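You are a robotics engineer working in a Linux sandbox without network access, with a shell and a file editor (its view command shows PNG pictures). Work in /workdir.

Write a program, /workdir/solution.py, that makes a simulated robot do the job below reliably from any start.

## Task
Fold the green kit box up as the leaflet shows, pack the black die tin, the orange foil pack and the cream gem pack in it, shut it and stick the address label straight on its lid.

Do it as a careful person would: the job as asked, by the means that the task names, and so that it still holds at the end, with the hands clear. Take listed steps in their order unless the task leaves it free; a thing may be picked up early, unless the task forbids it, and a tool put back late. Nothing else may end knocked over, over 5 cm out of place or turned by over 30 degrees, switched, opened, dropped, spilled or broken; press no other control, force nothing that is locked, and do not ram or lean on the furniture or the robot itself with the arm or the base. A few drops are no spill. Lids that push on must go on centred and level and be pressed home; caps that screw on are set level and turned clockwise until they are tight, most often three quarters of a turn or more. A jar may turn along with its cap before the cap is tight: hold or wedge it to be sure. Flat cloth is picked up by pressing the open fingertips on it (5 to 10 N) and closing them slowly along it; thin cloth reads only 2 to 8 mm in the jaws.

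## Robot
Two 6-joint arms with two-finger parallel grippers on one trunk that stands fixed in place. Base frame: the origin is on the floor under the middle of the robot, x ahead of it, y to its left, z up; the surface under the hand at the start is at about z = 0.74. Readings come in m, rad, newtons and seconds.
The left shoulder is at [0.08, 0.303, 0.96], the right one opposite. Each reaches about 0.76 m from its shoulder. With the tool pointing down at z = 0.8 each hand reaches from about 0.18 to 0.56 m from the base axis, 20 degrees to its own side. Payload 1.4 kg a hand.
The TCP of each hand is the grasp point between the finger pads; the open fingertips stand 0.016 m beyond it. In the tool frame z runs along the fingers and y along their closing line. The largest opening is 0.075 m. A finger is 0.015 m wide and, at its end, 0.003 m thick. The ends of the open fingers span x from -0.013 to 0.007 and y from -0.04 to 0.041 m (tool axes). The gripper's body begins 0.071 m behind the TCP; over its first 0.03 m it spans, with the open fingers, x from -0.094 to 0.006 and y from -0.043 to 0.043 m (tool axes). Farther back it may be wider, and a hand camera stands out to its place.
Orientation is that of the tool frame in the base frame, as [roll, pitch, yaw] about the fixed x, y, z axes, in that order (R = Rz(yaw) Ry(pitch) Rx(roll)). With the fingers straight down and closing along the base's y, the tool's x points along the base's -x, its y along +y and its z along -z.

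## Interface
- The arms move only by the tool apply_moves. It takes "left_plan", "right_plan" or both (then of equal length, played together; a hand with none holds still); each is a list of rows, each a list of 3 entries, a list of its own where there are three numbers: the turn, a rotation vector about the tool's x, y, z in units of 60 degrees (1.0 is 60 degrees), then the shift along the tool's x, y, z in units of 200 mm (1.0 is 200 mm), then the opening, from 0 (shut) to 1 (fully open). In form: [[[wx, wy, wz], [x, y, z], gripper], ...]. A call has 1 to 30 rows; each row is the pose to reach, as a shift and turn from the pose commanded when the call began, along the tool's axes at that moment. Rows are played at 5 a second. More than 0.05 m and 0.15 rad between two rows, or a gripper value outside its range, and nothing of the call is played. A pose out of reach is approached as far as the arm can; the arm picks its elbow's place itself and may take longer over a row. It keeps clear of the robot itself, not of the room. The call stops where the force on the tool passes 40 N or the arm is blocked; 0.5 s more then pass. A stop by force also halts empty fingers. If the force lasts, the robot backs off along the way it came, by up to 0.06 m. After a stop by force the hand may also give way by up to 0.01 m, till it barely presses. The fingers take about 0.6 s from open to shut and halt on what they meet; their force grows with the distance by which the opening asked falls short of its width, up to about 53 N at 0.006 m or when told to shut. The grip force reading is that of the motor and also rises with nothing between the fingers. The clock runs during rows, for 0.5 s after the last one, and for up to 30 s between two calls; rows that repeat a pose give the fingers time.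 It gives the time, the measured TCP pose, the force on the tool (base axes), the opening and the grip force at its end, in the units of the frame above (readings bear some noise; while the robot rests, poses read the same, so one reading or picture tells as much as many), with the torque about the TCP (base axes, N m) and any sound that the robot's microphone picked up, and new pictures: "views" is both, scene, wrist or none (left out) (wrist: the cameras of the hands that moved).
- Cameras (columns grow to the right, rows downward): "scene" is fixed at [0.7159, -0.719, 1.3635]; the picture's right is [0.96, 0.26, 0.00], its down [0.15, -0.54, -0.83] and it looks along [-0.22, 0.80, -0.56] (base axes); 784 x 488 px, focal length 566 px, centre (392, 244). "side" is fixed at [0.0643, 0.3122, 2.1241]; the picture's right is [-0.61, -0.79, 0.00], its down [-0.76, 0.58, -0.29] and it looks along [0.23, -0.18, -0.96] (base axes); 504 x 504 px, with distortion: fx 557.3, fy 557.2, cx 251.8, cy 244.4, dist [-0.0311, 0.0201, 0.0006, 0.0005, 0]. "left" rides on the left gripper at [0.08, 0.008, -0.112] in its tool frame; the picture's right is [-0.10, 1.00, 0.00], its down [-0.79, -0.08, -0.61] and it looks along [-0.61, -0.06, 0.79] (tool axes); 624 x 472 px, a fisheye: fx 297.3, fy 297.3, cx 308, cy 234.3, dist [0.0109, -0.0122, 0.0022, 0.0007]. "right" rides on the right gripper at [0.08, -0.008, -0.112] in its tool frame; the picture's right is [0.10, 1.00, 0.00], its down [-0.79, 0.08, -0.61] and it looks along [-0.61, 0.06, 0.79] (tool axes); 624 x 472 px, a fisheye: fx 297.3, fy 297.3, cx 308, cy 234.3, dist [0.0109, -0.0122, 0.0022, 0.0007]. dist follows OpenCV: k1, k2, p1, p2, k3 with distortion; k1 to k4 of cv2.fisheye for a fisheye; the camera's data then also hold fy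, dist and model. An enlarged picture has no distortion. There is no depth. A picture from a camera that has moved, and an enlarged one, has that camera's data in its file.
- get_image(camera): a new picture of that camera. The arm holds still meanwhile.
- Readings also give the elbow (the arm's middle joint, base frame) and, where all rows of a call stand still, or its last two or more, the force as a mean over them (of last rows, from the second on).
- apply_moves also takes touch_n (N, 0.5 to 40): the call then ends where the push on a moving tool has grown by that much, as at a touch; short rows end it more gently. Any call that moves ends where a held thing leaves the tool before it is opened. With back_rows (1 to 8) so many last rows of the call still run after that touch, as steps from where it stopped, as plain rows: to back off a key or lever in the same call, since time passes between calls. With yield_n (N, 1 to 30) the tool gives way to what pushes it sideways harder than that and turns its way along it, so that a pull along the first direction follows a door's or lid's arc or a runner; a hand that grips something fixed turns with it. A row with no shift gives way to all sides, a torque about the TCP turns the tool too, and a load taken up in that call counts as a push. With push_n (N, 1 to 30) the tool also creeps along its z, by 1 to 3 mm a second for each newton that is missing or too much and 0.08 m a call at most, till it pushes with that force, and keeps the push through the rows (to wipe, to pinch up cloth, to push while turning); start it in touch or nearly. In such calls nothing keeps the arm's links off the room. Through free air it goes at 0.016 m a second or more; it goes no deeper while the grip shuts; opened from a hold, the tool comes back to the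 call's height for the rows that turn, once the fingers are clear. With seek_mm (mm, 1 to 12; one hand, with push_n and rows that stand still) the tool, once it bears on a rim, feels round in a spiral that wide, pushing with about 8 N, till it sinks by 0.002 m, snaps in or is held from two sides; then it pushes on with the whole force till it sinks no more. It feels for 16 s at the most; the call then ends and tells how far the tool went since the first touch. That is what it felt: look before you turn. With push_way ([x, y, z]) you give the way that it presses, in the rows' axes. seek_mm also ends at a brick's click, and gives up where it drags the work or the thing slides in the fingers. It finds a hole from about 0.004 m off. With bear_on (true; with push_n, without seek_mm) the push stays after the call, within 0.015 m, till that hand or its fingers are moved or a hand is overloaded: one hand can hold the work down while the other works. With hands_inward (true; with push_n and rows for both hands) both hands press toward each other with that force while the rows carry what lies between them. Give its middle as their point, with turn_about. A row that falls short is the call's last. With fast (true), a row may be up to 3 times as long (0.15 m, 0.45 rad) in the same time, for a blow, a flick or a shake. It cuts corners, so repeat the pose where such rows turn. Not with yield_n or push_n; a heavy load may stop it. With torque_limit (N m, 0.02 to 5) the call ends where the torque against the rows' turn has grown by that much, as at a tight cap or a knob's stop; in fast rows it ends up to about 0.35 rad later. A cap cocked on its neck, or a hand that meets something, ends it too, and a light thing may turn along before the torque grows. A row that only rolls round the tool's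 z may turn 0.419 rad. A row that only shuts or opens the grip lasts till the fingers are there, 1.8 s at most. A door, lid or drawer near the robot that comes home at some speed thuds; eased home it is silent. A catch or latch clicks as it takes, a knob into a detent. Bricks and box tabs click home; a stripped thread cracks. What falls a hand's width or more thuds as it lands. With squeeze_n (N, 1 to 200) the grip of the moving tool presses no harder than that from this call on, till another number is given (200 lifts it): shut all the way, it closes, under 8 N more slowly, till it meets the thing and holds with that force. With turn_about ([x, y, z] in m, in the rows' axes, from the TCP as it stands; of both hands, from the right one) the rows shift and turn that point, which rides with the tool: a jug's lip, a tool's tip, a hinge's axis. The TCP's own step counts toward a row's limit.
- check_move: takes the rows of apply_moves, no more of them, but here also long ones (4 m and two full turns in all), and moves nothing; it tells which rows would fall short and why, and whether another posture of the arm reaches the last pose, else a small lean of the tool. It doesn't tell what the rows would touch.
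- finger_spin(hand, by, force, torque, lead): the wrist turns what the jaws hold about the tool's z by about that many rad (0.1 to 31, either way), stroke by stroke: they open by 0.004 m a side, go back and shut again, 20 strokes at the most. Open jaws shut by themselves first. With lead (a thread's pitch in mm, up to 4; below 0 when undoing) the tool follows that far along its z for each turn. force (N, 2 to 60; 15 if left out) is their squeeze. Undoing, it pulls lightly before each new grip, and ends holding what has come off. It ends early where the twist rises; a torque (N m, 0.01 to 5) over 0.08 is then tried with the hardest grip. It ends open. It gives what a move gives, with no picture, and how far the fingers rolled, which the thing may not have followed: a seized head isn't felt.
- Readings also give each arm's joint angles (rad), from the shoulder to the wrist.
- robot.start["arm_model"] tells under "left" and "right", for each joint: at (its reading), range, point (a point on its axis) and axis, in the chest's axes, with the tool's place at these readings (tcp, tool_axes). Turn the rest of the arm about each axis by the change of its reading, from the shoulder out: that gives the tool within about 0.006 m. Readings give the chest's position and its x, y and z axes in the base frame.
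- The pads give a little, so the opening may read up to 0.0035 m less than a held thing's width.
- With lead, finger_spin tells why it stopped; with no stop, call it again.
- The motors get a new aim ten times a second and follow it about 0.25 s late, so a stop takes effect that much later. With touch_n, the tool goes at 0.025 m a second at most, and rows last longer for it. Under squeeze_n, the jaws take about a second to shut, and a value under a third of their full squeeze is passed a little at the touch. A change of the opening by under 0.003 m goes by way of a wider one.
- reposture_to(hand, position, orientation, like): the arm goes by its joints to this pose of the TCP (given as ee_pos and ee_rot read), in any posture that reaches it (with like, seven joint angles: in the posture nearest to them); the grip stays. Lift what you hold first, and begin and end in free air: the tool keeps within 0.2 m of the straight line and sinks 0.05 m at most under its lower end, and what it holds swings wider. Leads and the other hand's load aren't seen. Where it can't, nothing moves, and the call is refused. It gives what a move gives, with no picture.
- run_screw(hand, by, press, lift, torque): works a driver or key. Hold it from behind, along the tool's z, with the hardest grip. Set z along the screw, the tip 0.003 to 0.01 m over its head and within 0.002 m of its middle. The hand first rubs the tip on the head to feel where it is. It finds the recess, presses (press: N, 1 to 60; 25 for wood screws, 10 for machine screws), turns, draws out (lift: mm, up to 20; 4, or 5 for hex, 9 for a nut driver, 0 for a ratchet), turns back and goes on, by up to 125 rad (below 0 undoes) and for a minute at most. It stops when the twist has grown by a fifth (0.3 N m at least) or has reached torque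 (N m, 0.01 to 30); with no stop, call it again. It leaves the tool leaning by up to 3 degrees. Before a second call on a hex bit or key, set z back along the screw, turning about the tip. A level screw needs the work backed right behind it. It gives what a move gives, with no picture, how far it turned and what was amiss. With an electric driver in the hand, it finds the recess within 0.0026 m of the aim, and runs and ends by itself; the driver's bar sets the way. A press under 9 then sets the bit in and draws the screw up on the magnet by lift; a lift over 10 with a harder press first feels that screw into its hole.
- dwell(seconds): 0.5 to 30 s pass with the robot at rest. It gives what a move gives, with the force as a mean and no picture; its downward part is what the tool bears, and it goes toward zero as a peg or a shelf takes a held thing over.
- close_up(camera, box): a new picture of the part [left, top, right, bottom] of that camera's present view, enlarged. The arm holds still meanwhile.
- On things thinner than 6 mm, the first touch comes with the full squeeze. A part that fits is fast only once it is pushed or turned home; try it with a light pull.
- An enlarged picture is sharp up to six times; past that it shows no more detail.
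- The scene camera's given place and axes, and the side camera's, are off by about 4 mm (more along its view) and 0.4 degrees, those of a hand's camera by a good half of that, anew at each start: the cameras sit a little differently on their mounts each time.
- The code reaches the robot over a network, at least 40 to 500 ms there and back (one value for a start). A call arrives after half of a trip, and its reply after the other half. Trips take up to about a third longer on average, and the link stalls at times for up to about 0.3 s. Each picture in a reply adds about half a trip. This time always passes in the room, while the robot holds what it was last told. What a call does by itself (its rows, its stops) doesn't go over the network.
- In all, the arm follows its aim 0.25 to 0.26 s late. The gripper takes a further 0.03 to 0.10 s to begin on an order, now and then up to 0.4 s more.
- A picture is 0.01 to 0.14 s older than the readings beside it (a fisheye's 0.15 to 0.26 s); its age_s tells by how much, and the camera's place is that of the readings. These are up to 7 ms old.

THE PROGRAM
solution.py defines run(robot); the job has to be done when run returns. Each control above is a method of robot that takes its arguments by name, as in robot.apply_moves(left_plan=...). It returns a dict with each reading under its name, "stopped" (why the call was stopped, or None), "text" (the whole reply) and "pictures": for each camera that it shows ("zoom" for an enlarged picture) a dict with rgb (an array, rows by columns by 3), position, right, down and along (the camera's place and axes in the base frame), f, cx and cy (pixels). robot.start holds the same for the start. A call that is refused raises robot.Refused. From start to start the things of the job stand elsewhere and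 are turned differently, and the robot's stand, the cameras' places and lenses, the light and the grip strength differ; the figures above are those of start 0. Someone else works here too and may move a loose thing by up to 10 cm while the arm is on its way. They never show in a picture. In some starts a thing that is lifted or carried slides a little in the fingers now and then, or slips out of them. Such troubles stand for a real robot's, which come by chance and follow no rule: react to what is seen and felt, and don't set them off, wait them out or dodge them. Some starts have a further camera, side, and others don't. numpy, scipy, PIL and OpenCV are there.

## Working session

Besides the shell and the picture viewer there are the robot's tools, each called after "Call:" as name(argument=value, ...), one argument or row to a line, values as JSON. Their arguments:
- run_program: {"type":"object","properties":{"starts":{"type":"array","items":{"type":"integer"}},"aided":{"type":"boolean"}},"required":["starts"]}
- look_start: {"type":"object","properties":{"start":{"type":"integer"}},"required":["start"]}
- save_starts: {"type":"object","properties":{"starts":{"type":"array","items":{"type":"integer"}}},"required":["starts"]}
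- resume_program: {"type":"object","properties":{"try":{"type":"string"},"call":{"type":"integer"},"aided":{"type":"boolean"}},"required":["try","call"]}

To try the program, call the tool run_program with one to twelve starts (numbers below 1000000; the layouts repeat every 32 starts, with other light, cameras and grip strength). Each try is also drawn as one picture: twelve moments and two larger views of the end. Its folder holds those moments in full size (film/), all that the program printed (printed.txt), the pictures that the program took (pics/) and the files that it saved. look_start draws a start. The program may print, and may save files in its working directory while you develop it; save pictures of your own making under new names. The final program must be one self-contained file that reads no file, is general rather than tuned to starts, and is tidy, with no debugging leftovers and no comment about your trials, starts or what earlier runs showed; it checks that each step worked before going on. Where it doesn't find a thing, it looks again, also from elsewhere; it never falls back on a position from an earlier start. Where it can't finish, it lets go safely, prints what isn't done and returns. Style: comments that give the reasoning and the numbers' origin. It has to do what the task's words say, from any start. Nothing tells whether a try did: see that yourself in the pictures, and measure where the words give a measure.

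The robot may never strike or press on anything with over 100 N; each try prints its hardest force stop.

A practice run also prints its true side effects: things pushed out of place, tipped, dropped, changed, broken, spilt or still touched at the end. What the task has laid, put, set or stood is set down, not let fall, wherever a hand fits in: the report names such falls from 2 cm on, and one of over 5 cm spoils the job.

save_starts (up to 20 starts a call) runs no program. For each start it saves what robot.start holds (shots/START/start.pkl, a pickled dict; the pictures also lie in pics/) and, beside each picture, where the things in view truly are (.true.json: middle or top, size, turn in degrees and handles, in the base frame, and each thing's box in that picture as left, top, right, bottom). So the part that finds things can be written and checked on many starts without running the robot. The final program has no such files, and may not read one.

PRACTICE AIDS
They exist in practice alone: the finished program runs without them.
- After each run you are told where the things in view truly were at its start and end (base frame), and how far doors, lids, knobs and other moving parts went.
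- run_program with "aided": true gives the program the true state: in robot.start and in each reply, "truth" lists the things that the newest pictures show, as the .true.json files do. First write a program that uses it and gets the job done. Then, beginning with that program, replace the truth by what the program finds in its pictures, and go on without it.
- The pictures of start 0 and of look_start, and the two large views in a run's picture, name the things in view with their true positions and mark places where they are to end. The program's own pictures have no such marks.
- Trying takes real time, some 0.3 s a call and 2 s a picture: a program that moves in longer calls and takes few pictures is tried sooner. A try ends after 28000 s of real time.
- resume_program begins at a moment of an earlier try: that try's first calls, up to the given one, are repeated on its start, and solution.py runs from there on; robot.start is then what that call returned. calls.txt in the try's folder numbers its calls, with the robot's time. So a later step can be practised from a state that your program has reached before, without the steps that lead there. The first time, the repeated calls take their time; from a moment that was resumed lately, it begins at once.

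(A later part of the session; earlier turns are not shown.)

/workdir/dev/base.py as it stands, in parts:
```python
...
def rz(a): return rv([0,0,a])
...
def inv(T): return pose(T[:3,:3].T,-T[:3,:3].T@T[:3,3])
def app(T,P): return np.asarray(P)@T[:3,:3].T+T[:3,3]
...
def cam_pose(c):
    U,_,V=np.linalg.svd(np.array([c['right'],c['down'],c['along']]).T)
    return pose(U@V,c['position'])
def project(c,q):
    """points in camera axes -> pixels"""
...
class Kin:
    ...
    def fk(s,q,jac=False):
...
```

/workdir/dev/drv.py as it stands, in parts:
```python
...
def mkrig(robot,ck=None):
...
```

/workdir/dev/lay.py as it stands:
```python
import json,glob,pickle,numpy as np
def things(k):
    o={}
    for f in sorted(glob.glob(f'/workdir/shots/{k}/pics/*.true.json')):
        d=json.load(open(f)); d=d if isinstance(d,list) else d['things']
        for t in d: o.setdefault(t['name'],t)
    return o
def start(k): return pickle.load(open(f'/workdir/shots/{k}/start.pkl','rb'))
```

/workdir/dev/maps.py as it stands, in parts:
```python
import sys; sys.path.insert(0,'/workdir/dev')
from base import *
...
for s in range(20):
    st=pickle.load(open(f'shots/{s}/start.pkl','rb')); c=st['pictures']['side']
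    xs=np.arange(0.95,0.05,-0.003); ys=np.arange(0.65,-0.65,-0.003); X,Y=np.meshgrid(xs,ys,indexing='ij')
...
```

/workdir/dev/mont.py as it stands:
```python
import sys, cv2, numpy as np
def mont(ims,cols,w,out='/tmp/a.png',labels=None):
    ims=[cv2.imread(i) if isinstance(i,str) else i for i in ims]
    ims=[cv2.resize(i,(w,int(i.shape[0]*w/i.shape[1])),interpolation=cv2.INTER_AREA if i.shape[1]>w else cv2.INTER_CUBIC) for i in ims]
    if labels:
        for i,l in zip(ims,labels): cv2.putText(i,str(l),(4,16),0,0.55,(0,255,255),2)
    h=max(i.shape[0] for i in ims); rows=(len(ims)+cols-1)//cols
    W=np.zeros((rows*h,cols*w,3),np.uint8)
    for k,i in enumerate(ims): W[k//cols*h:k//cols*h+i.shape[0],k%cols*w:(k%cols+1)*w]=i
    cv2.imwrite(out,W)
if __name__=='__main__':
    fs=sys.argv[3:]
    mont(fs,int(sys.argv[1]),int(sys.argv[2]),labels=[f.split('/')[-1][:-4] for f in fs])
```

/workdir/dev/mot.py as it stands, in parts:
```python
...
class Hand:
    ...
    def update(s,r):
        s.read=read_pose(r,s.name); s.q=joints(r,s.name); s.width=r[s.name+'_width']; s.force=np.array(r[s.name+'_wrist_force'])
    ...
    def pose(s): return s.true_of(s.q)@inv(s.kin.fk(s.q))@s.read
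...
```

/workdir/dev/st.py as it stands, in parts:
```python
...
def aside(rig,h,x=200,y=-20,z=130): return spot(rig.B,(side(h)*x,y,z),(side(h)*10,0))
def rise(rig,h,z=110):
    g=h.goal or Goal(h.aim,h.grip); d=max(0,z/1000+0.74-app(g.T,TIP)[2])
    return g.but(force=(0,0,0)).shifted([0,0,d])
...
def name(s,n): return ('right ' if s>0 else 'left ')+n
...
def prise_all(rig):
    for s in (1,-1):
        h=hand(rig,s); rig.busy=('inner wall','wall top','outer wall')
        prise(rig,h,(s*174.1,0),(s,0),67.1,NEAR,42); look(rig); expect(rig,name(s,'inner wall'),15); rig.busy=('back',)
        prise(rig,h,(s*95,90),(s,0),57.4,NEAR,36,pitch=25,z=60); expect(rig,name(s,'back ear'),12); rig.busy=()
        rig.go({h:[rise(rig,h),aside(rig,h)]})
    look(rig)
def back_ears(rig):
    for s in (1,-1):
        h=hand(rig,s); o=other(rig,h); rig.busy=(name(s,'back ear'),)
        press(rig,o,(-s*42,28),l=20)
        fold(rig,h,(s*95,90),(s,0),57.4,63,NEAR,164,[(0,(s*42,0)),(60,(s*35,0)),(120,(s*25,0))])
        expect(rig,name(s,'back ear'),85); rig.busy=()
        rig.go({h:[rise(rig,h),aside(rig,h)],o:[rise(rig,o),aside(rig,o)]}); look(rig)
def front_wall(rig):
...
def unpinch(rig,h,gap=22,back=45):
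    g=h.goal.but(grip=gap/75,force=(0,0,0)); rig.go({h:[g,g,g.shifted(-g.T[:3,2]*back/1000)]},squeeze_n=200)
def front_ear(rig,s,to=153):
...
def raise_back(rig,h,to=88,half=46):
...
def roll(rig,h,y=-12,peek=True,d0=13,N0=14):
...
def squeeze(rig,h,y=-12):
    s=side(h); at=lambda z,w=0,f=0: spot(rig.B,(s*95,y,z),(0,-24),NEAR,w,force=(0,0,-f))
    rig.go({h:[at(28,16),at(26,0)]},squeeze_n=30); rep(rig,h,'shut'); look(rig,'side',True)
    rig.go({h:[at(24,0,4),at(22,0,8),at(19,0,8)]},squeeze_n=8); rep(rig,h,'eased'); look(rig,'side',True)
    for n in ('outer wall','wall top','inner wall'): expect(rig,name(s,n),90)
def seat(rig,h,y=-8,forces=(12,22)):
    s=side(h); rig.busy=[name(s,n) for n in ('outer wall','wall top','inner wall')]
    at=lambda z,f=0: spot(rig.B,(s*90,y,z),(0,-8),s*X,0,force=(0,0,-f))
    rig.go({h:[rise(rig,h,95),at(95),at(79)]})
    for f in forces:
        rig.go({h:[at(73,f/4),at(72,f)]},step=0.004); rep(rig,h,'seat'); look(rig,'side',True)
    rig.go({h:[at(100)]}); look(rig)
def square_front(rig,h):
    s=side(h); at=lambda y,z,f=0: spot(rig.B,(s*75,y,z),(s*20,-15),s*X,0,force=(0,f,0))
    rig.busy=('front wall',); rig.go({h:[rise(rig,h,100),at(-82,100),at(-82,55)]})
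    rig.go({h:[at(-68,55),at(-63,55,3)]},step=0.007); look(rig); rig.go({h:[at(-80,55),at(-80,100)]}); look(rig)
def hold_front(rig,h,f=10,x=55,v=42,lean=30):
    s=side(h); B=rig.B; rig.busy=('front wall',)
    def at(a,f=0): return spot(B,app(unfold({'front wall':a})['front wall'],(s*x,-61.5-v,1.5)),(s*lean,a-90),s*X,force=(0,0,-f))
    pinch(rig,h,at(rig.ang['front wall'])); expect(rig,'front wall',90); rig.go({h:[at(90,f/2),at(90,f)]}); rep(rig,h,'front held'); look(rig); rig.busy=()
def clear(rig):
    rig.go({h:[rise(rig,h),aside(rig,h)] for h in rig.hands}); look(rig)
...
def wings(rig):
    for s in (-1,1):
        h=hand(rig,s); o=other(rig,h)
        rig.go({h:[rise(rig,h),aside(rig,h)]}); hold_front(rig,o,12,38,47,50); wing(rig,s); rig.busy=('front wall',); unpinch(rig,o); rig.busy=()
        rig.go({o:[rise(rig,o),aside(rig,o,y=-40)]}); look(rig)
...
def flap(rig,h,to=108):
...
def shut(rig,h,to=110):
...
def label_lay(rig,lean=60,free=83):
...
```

View /tmp/a.png

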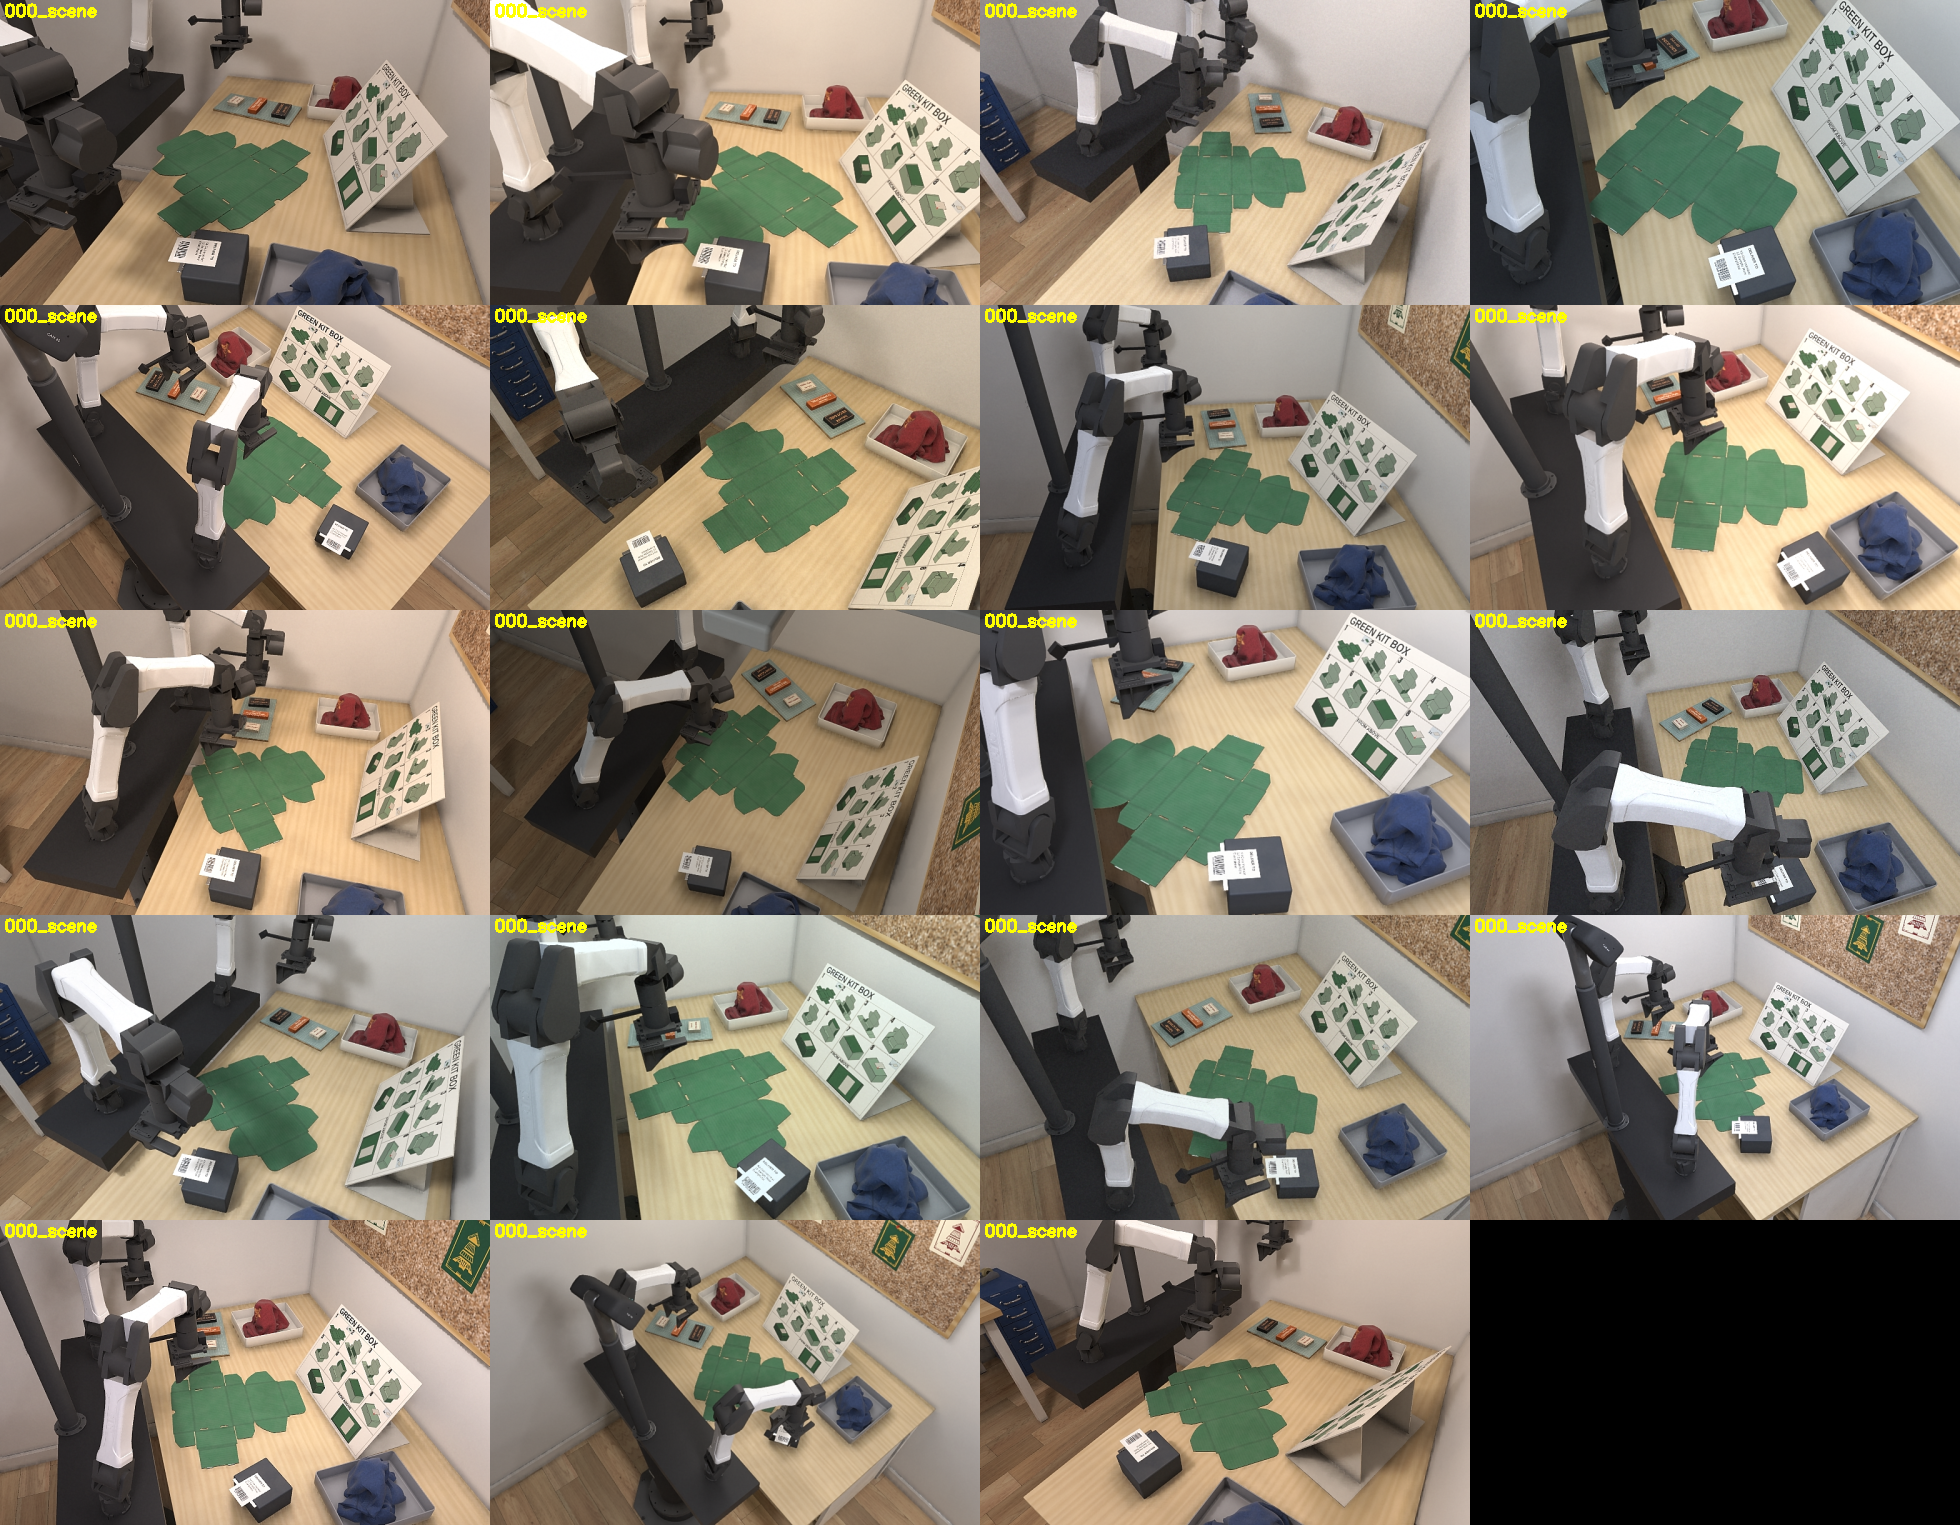

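```bash
cd /workdir; cat dev/maps.py; cat > /tmp/m.py <<'E'
import sys; sys.path.insert(0,'/workdir/dev')
from box import *
from lay import *
ims=[]
for k in range(20):
    s=start(k); c=s['pictures']['side']
    xs=np.arange(0.95,0.1,-0.0025); ys=np.arange(0.6,-0.6,-0.0025)
    Y,X=np.meshgrid(ys,xs); P=np.stack([X,Y,0*X+0.74],-1)
    uv=project(c,app(inv(cam_pose(c)),P)).astype(np.float32)
    im=cv2.remap(np.ascontiguousarray(c['rgb'][...,::-1]),uv[...,0],uv[...,1],cv2.INTER_LINEAR)
    px=lambda x,y:(int((0.6-y)/0.0025),int((0.95-x)/0.0025))
    for x in (0.25,0.32,0.69): cv2.line(im,px(x,0.6),px(x,-0.6),(0,0,255),1)
    cv2.line(im,px(0.1,0),px(0.95,0),(0,0,255),1)
    cv2.putText(im,str(k),(5,25),0,0.9,(0,255,255),2); ims.append(im)
cv2.imwrite('/tmp/a.png',np.vstack([np.hstack(ims[i:i+4]) for i in range(0,20,4)]))
E
python /tmp/m.py
```

```text
import sys; sys.path.insert(0,'/workdir/dev')
from base import *
from mont import mont
HALF=np.array([(10.5,-130.9),(95.8,-130.8),(127.9,-126.6),(152.6,-112.9),(152.5,-69),(168.4,-63.1),(241.2,-56),(241.2,55.3),(168.3,62.3),(152.4,69),(152.3,112.1),(127.3,125.7),(88,130.5),(123.5,152),(146.8,183.7),(146.8,221.8),(88.2,242.5),(82.2,292.1),(71.4,308.8),(0,312.1)])
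O=np.vstack([HALF,HALF[::-1]*[-1,1]])/1000
ims=[]
for s in range(20):
    st=pickle.load(open(f'shots/{s}/start.pkl','rb')); c=st['pictures']['side']
    xs=np.arange(0.95,0.05,-0.003); ys=np.arange(0.65,-0.65,-0.003); X,Y=np.meshgrid(xs,ys,indexing='ij')
    uv=project(c,app(inv(cam_pose(c)),np.stack([X,Y,0*X+0.74],-1))).astype(np.float32)
    im=cv2.remap(c['rgb'][...,::-1].copy(),uv[...,0],uv[...,1],cv2.INTER_LINEAR)
    im=np.clip(im*(130/np.median(im[im>0])),0,255).astype(np.uint8)
    px=lambda p: np.c_[(0.65-p[:,1])/0.003,(0.95-p[:,0])/0.003].astype(np.int32)
    for x in np.arange(0.2,0.95,0.1): cv2.line(im,(0,int((0.95-x)/0.003)),(12,int((0.95-x)/0.003)),(0,255,255),1)
    cv2.polylines(im,[px(np.c_[0.36+O[:,1],-O[:,0]])],True,(255,0,255),1)
    ims.append(im)
mont(ims,4,434,labels=range(20))
```

View /tmp/a.png

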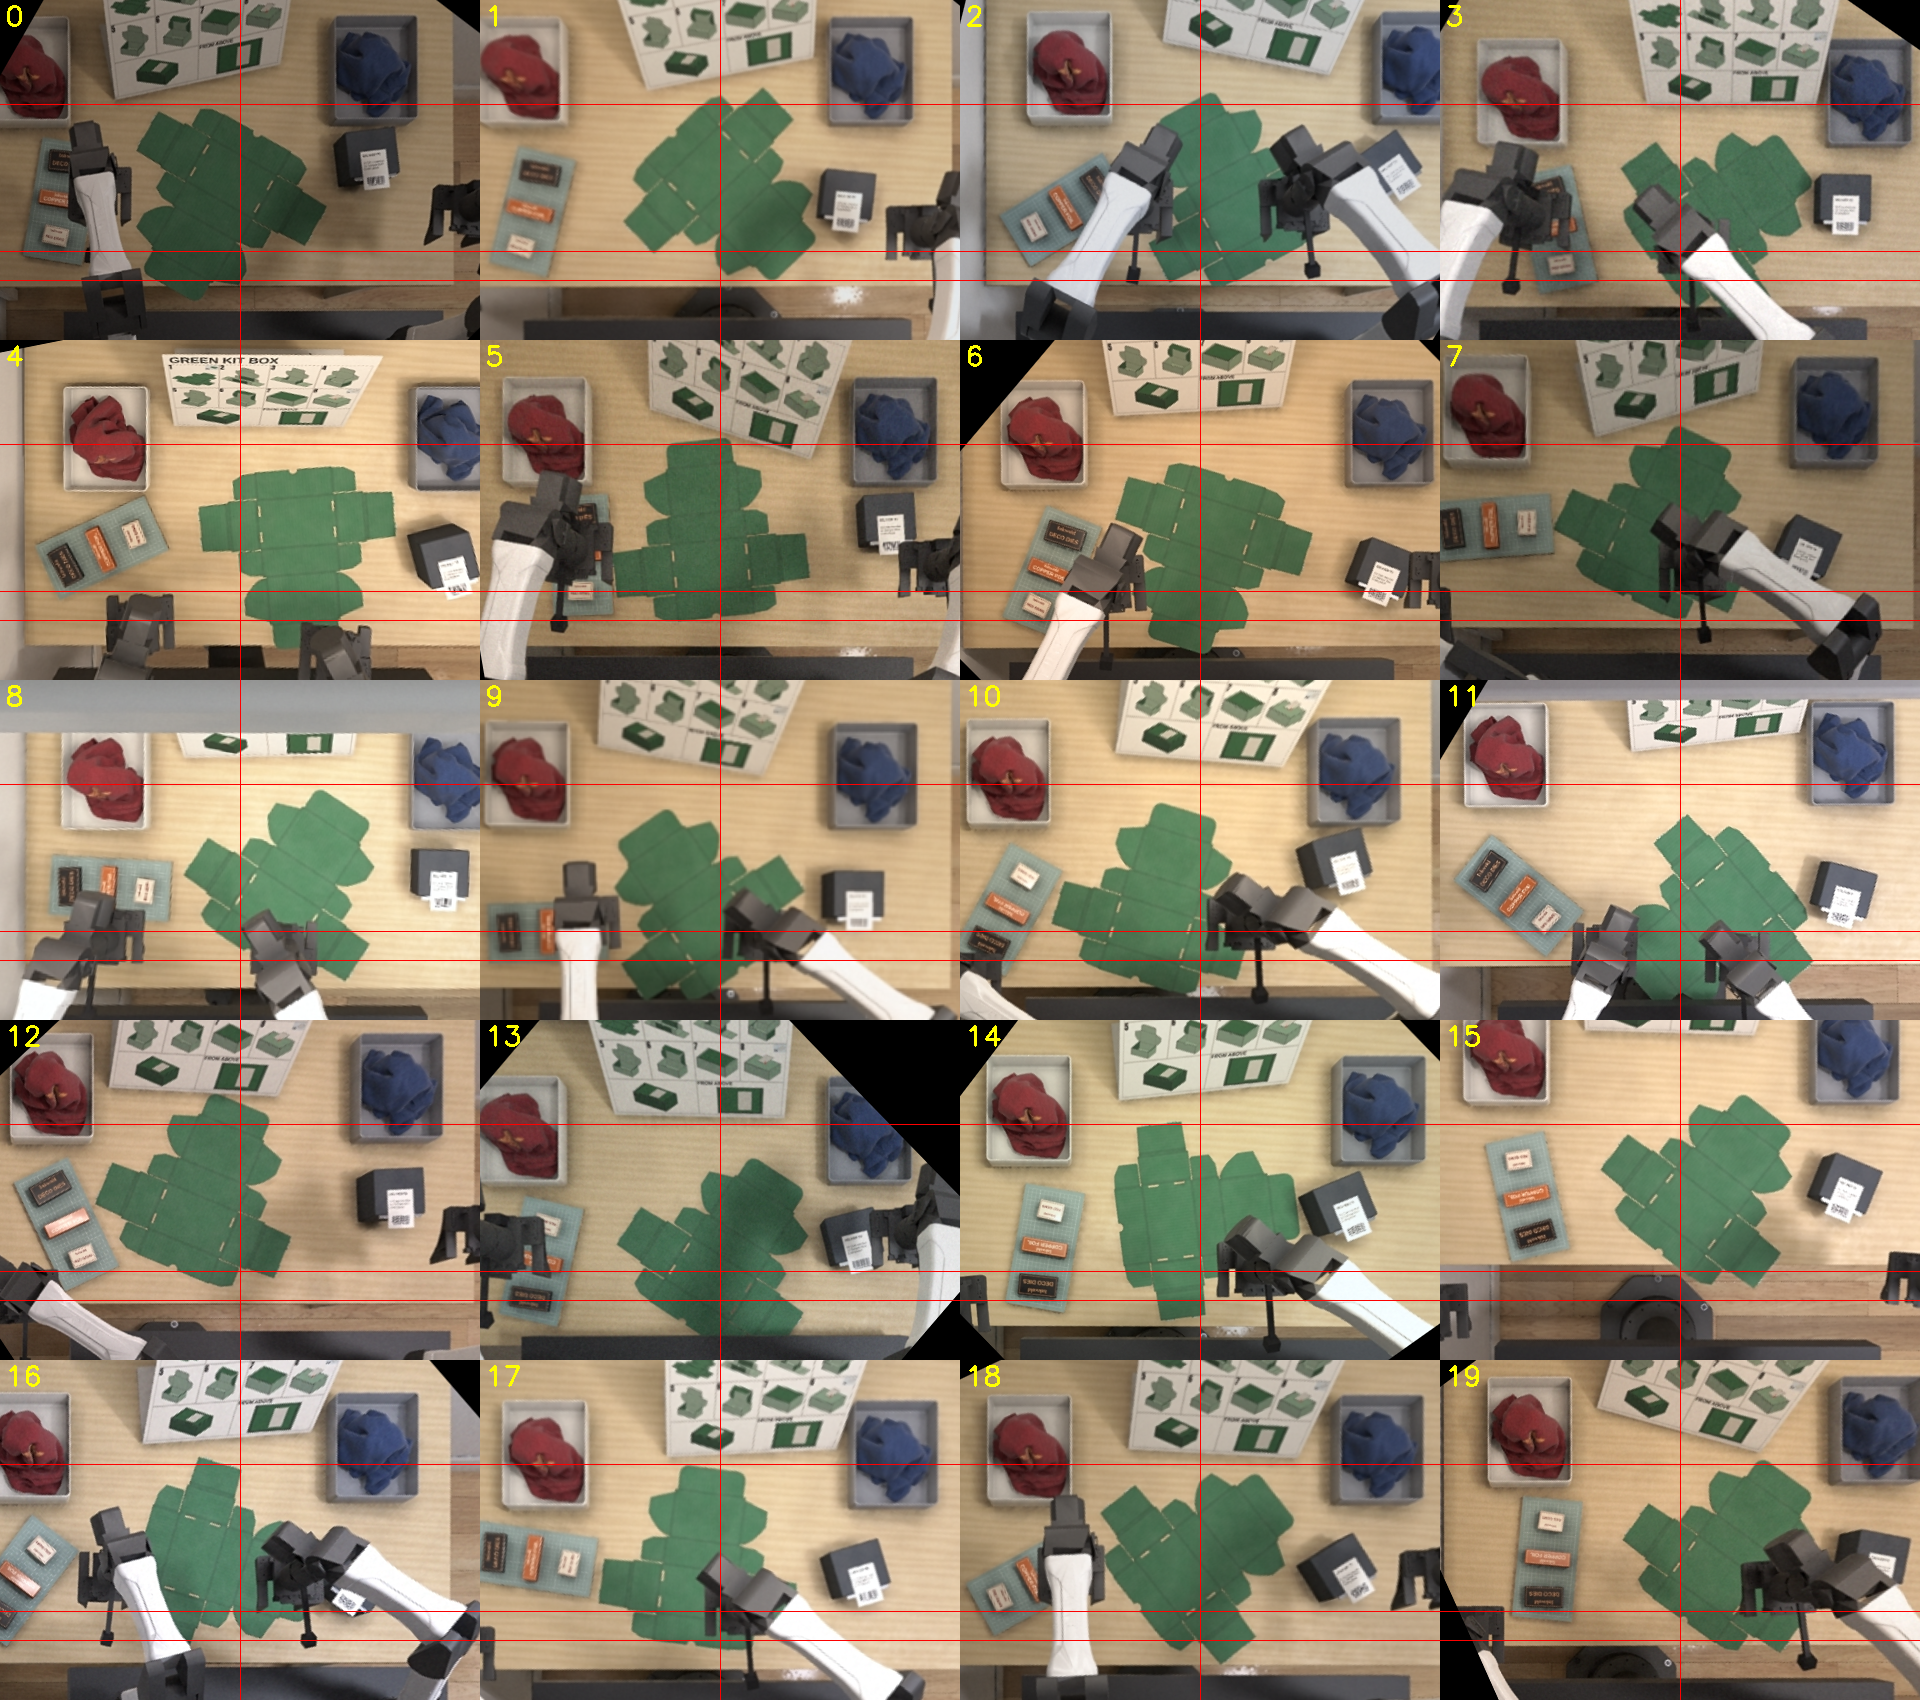

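```bash
cd /workdir; cat > /tmp/sweep.py <<'E'
import sys; sys.path.insert(0,'/workdir/dev')
from st import *
import st, traceback, io, contextlib, mot2
def seq(rig):
    L,R=rig.L,rig.R
    prise_all(rig); front_wall(rig); front_ear(rig,1); front_ear(rig,-1); back_ears(rig); raise_back(rig,L); roll(rig,R); squeeze(rig,R); unpinch(rig,R); square_front(rig,R); seat(rig,R); unpinch(rig,L)
    rig.go({L:[rise(rig,L),aside(rig,L)]}); hold_front(rig,R); roll(rig,L,-16); squeeze(rig,L); unpinch(rig,L); seat(rig,L); unpinch(rig,R); clear(rig); rig.ang.update({'back wall':84,'lid':0}); flap(rig,R); wings(rig); shut(rig,R); label_lay(rig)
for X0,Y0 in eval(sys.argv[1]):
    rig=mkrig(Dry()); rig.watch=None; rig.B=pose(rz(-np.pi/2),[X0,Y0,0.74]); bad={}
    for h in rig.hands: h.cal=np.zeros(30)
    def go(paths,**k):
        for h,p in paths.items():
            for g in p:
                q,e=h.kin.ik(g.T,h.qc,80); m=np.minimum(q-h.kin.lim[:,0],h.kin.lim[:,1]-q)
                f=sys._getframe(1)
                while f.f_code.co_name in ('states','pinch','press'): f=f.f_back
                if e>1e-3 or m.min()<0.08:
                    key=f'{f.f_code.co_name}:{f.f_lineno}{h.name[0]}'; bad[key]=max(bad.get(key,(0,)),(round(e*1000),'j%d'%(m.argmin()+1)))
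                h.qc=q; h.goal=g if g.grip is not None else g.but(grip=0)
    rig.go=go
    with contextlib.redirect_stdout(io.StringIO()): seq(rig)
    print(X0,Y0,' '.join(f'{k}={v[0]}{v[1]}' for k,v in bad.items()))
print(rig.L.kin.lim)
E
python /tmp/sweep.py "[(.38,0),(.38,-.05),(.38,-.1),(.38,.06),(.415,0),(.415,-.05),(.365,-.1)]"
```

```text
0.38 0 
0.38 -0.05 
0.38 -0.1 prise:36l=242j2 prise:37l=325j2 prise_all:67l=347j2 prise:33l=332j2 prise:34l=242j2 prise:35l=242j2 fold:53l=335j2 fold:54l=249j2 fold:59l=324j2 fold:61l=347j2 front_wall:83l=353j2 front_ear:112l=353j2 unpinch:108l=375j2 front_ear:122l=346j2 front_ear:118l=329j2 front_ear:119l=271j2 front_ear:120l=317j2 back_ears:72l=342j2 back_ears:75l=342j2 raise_back:134l=368j2 turn:130l=307j2 raise_back:137l=307j2 seq:7l=352j2 roll:148l=329j2 roll:149l=229j2 roll:154l=373j2 squeeze:158l=276j2 squeeze:159l=273j2 seat:164l=328j2 seat:166l=292j2 seat:167l=316j2 clear:177l=328j2 flap:235l=375j2 flap:241l=326j2 wings:222l=329j2 wing:213l=372j2 wing:216l=474j2 wing:218l=468j2 hold_front:175l=425j2 wing:213r=0j6 wing:218r=0j6 wings:223l=359j2 shut:251r=0j6 shut:253l=376j2 shut:256l=332j2 shut:257l=332j2 shut:259l=326j2 shut:261l=375j2 label_lay:284l=415j2 label_lay:289l=366j2 label_lay:293l=384j2 label_lay:294l=414j2
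0.38 0.06 flap:235l=8j4 unpinch:108l=9j6
0.415 0 
0.415 -0.05 prise:37l=0j4 prise:36l=0j4 raise_back:134l=59j4
0.365 -0.1 prise:36l=0j4 prise:37l=0j4 raise_back:134l=0j4 wing:213r=1j6 wing:218r=2j6 shut:251r=2j6
[[-2.5831  3.0194]
 [-1.5359  2.0595]
 [ 0.0349  3.0543]
 [-1.5359  1.5359]
 [ 0.0349  3.1067]
 [-2.0595  2.0595]]
```

```bash
cd /workdir; cat > /tmp/m.py <<'E'
import sys; sys.path.insert(0,'/workdir/dev')
from base import *
from lay import *
for k in (0,7):
  s=start(k)
  for h in ('left','right'):
    K=Kin(s['arm_model'][h],np.array(s['chest position']))
    T,J,P=K.fk(np.array([0,0,np.pi/2,np.pi/2,np.pi/2,0]),True)
    print(h); print(np.c_[P,J[3:].T]); print(T[:3])
print(s['arm_model']['left'].keys(), s['arm_model']['left']['at'], s['left_joint angles'], [k for k in s if k!='pictures'])
print({k:v for k,v in s['pictures']['left'].items() if k!='rgb'})
print({k:v for k,v in s['pictures']['scene'].items() if k!='rgb'})
print([ (k,start(k)['pictures']['scene'].get('model'),np.round(start(k)['chest position'],4).tolist()) for k in range(20)])
E
python /tmp/m.py; cat runs/055_start5/calls.txt | tail -5 | cut -c1-300
```

```text
left
[[ 0.06    0.3002  0.9191  0.      0.     -1.    ]
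 [ 0.08    0.3001  0.96   -0.      1.      0.    ]
 [ 0.08    0.3002  1.224  -0.      1.      0.    ]
 [ 0.325   0.3002  1.284  -0.      1.     -0.    ]
 [ 0.3645  0.3002  1.21    1.      0.     -0.0001]
 [ 0.325   0.3002  1.1747  0.      0.      1.    ]]
[[-1.     -0.0001 -0.      0.281 ]
 [-0.0001  1.     -0.      0.3002]
 [ 0.     -0.     -1.      1.0437]]
right
[[ 0.06   -0.2998  0.9191  0.      0.      1.    ]
 [ 0.08   -0.2997  0.96    0.0001  1.      0.    ]
 [ 0.08   -0.2998  1.224   0.0001  1.      0.    ]
 [ 0.325  -0.2998  1.2841  0.0001  1.      0.    ]
 [ 0.3644 -0.2998  1.21   -1.      0.0001 -0.0001]
 [ 0.325  -0.2999  1.1748  0.0001  0.     -1.    ]]
[[-1.      0.0001  0.0001  0.281 ]
 [ 0.0001  1.      0.     -0.2998]
 [-0.0001  0.     -1.      1.0438]]
left
[[ 0.06    0.3     0.9191  0.      0.     -1.    ]
 [ 0.08    0.3     0.96    0.      1.      0.    ]
 [ 0.0801  0.3     1.224   0.      1.      0.    ]
 [ 0.325   0.3     1.284   0.      1.     -0.    ]
 [ 0.3645  0.3     1.2099  1.     -0.      0.0001]
 [ 0.3251  0.3     1.1747 -0.0001  0.0001  1.    ]]
[[-1.      0.0001  0.0001  0.281 ]
 [ 0.0001  1.     -0.0001  0.2999]
 [-0.0001 -0.0001 -1.      1.0436]]
right
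[[ 0.06   -0.3     0.9191  0.      0.      1.    ]
 [ 0.08   -0.3     0.96   -0.0001  1.      0.    ]
 [ 0.08   -0.2999  1.224  -0.0001  1.     -0.    ]
 [ 0.3251 -0.2999  1.284  -0.0001  1.     -0.    ]
 [ 0.3645 -0.3     1.21   -1.     -0.      0.0001]
 [ 0.325  -0.3     1.1747 -0.     -0.     -1.    ]]
[[-1.     -0.0002 -0.0001  0.281 ]
 [-0.0002  1.     -0.     -0.3   ]
 [ 0.0001 -0.     -1.      1.0436]]
dict_keys(['at', 'range', 'point', 'axis', 'slides', 'tcp', 'tool_axes']) [-0.95365, 0.0384, 0.0, 1.87745, 1.21772, 1.57987, -0.94894] [-0.953, 0.038, 0.0, 1.878, 1.218, 1.58, -0.949] ['stopped', 'text', 'clock', 'left_ee_pos', 'left_ee_rot', 'left_wrist_force', 'left_ft_torque', 'left_width', 'left_grip_force', 'left_joint angles', 'left_elbow', 'right_ee_pos', 'right_ee_rot', 'right_wrist_force', 'right_ft_torque', 'right_width', 'right_grip_force', 'right_joint angles', 'right_elbow', 'chest position', 'chest axes', 'arm_model']
{'position': array([0.1002, 0.5381, 1.0691]), 'right': array([0.0914, 0.9957, 0.0131]), 'down': array([ 0.7887, -0.0805,  0.6095]), 'along': array([ 0.608 , -0.0453, -0.7927]), 'f': 297.3, 'cx': 308.0, 'cy': 234.3, 'fy': 297.3, 'dist': array([ 0.0109, -0.0122,  0.0022,  0.0007]), 'model': 'fisheye', 'age_s': 0.167}
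{'position': array([ 0.3647, -1.031 ,  1.6771]), 'right': array([ 0.9965, -0.0842,  0.    ]), 'down': array([-0.0491, -0.5815, -0.8121]), 'along': array([ 0.0684,  0.8092, -0.5835]), 'f': 670.4, 'cx': 392.0, 'cy': 244.0, 'age_s': 0.096}
[(0, None, [0.0, 0.0002, 0.96]), (1, None, [0.0, 0.0001, 0.96]), (2, None, [-0.0002, -0.0001, 0.9602]), (3, None, [0.0, -0.0001, 0.9599]), (4, None, [0.0, 0.0001, 0.9599]), (5, None, [0.0001, 0.0, 0.96]), (6, None, [0.0, 0.0001, 0.96]), (7, None, [-0.0, -0.0, 0.96]), (8, None, [0.0, -0.0001, 0.9601]), (9, None, [-0.0, -0.0002, 0.9599]), (10, None, [-0.0001, -0.0001, 0.9599]), (11, None, [-0.0, -0.0001, 0.9599]), (12, None, [0.0, -0.0001, 0.9602]), (13, None, [0.0, 0.0002, 0.9602]), (14, None, [-0.0, -0.0, 0.9598]), (15, None, [0.0001, 0.0001, 0.9599]), (16, None, [-0.0, 0.0, 0.9598]), (17, None, [-0.0, 0.0, 0.9599]), (18, None, [0.0, -0.0001, 0.96]), (19, None, [-0.0, 0.0001, 0.9601])]
327 629.9 s get_image
328 630.6 s get_image
329 631.3 s close_up
330 631.9 s get_image
331 632.6 s get_image
```

```bash
cd /workdir; cat > /tmp/m.py <<'E'
import sys; sys.path.insert(0,'/workdir/dev')
from box import *
from lay import *
def samp(c,t,z,fx=0.7,fy=0.7,off=(0,0)):
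    g=np.stack(np.meshgrid(np.linspace(-.5,.5,15)*t['size'][0]*fx+off[0],np.linspace(-.5,.5,15)*t['size'][1]*fy+off[1]),-1).reshape(-1,2)
    P=app(pose(rz(np.radians(t['yaw'])),[*t['centre'][:2],z]),np.c_[g,0*g[:,0]]); uv=project(c,app(inv(cam_pose(c)),P)).round().astype(int)
    ok=(uv>0).all(1)&(uv[:,0]<c['rgb'].shape[1])&(uv[:,1]<c['rgb'].shape[0])
    if ok.sum()<50: return '      -     '
    v=np.median(c['rgb'][uv[ok,1],uv[ok,0]],0)+4
    return '%3d %+.2f %+.2f'%(v[1],np.log(v[1]/v[0]),np.log(v[1]/v[2]))
for k in range(20):
    s=start(k); t=things(k); c=s['pictures']['side']; c2=s['pictures']['scene']
    l=t['address label']; f=t['label feeder']; d=rz(np.radians(l['yaw'])).T@(np.array(f['centre'])-l['centre'])
    wood=dict(centre=[0.62,0.27,0],size=[.03,.03],yaw=0)
    print('%2d'%k,' | '.join([samp(c,t['green kit box'],.743),samp(c,wood,.74),samp(c,t['kit goods board'],.749,.95,.95),samp(c,t['black die tin'],.765),samp(c,t['orange foil pack'],.767),samp(c,t['cream gem pack'],.765),samp(c,l,.815),samp(c,f,.815,.8,.3,(0,.035))]),(d*1000).round(0)[:2],f['yaw']-l['yaw'])
E
python /tmp/m.py; python - <<'E'
import sys; sys.path.insert(0,'/workdir/dev')
from lay import *
for n in ('black die tin','orange foil pack','cream gem pack','address label','label feeder','kit goods board'):
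    print(n,{(tuple(things(k)[n]['size']),tuple(things(k)[n]['foot_top_z'])) for k in range(20) if n in things(k)})
E
```

```text
 0  78 +0.37 +0.31 | 120 -0.17 +0.28 |  83 +0.04 +0.11 |  48 -0.10 +0.09 |  73 -0.52 +0.36 | 125 -0.12 +0.14 | 141 -0.06 +0.05 |  54 -0.02 -0.04 [-0. 38.] 0.0
 1 121 +0.35 +0.33 | 177 -0.16 +0.26 | 137 +0.01 +0.10 |  61 -0.26 +0.16 | 123 -0.43 +0.35 | 181 -0.13 +0.14 | 195 -0.05 +0.05 |  85 -0.01 -0.01 [ 1. 38.] 0.0
black die tin {((0.095, 0.052, 0.016), (0.749, 0.765))}
orange foil pack {((0.11, 0.034, 0.018), (0.749, 0.767))}
cream gem pack {((0.06, 0.044, 0.016), (0.749, 0.765))}
address label {((0.06, 0.09, 0.0), (0.814, 0.816))}
label feeder {((0.12, 0.118, 0.075), (0.74, 0.815))}
kit goods board {((0.15, 0.3, 0.009), (0.74, 0.749))}Traceback (most recent call last):
  File "/tmp/m.py", line 13, in <module>
    l=t['address label']; f=t['label feeder']; d=rz(np.radians(l['yaw'])).T@(np.array(f['centre'])-l['centre'])
                            ~^^^^^^^^^^^^^^^^
KeyError: 'label feeder'
```

```bash
cd /workdir; sed -i "s/^    l=t\['address label'\]; f=/    if 'label feeder' not in t or 'kit goods board' not in t or 'black die tin' not in t or 'cream gem pack' not in t or 'orange foil pack' not in t: continue\n&/" /tmp/m.py; python /tmp/m.py; python dev/mont.py 4 480 $(for k in 0 2 7 10 13 14 15 18; do echo shots/$k/pics/000_left.png; done)
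```

```text
 0  78 +0.37 +0.31 | 120 -0.17 +0.28 |  83 +0.04 +0.11 |  48 -0.10 +0.09 |  73 -0.52 +0.36 | 125 -0.12 +0.14 | 141 -0.06 +0.05 |  54 -0.02 -0.04 [-0. 38.] 0.0
 1 121 +0.35 +0.33 | 177 -0.16 +0.26 | 137 +0.01 +0.10 |  61 -0.26 +0.16 | 123 -0.43 +0.35 | 181 -0.13 +0.14 | 195 -0.05 +0.05 |  85 -0.01 -0.01 [ 1. 38.] 0.0
 5 104 +0.35 +0.34 | 155 -0.18 +0.32 |  58 -0.10 +0.07 |  45 -0.14 +0.12 |  44 -0.07 +0.07 | 169 -0.13 +0.16 | 217 -0.05 +0.07 |  76 -0.01 +0.00 [-0. 38.] 0.0
 6 115 +0.33 +0.39 | 144 -0.21 +0.32 | 131 -0.04 +0.17 |  69 -0.22 +0.21 | 109 -0.55 +0.39 | 183 -0.18 +0.18 | 233 -0.07 +0.08 |  80 -0.05 +0.03 [-0. 38.] 0.0
12 117 +0.37 +0.27 | 183 -0.15 +0.22 | 147 +0.04 +0.05 |  86 -0.13 +0.06 | 213 -0.18 +0.08 | 211 -0.12 +0.08 | 221 -0.05 +0.01 |  83 -0.01 -0.08 [ 1. 38.] 0.0
13  92 +0.43 +0.27 | 167 -0.11 +0.24 | 118 +0.06 +0.07 |  55 -0.15 +0.08 |  82 -0.26 +0.16 | 184 -0.07 +0.10 | 191 -0.01 +0.00 |  65 +0.05 -0.06 [ 0. 38.] 0.0
15 134 +0.38 +0.28 | 198 -0.16 +0.24 | 156 +0.03 +0.08 |  50 -0.31 +0.25 | 126 -0.48 +0.37 | 210 -0.13 +0.09 | 258 -0.00 +0.00 | 103 +0.01 -0.07 [ 1. 38.] 0.0
18 112 +0.40 +0.30 | 166 -0.15 +0.26 | 120 +0.03 +0.08 | 234 -0.03 +0.03 | 111 -0.44 +0.30 | 161 -0.11 +0.12 | 187 -0.04 +0.02 |  68 +0.01 -0.06 [-0. 38.] 0.0
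```

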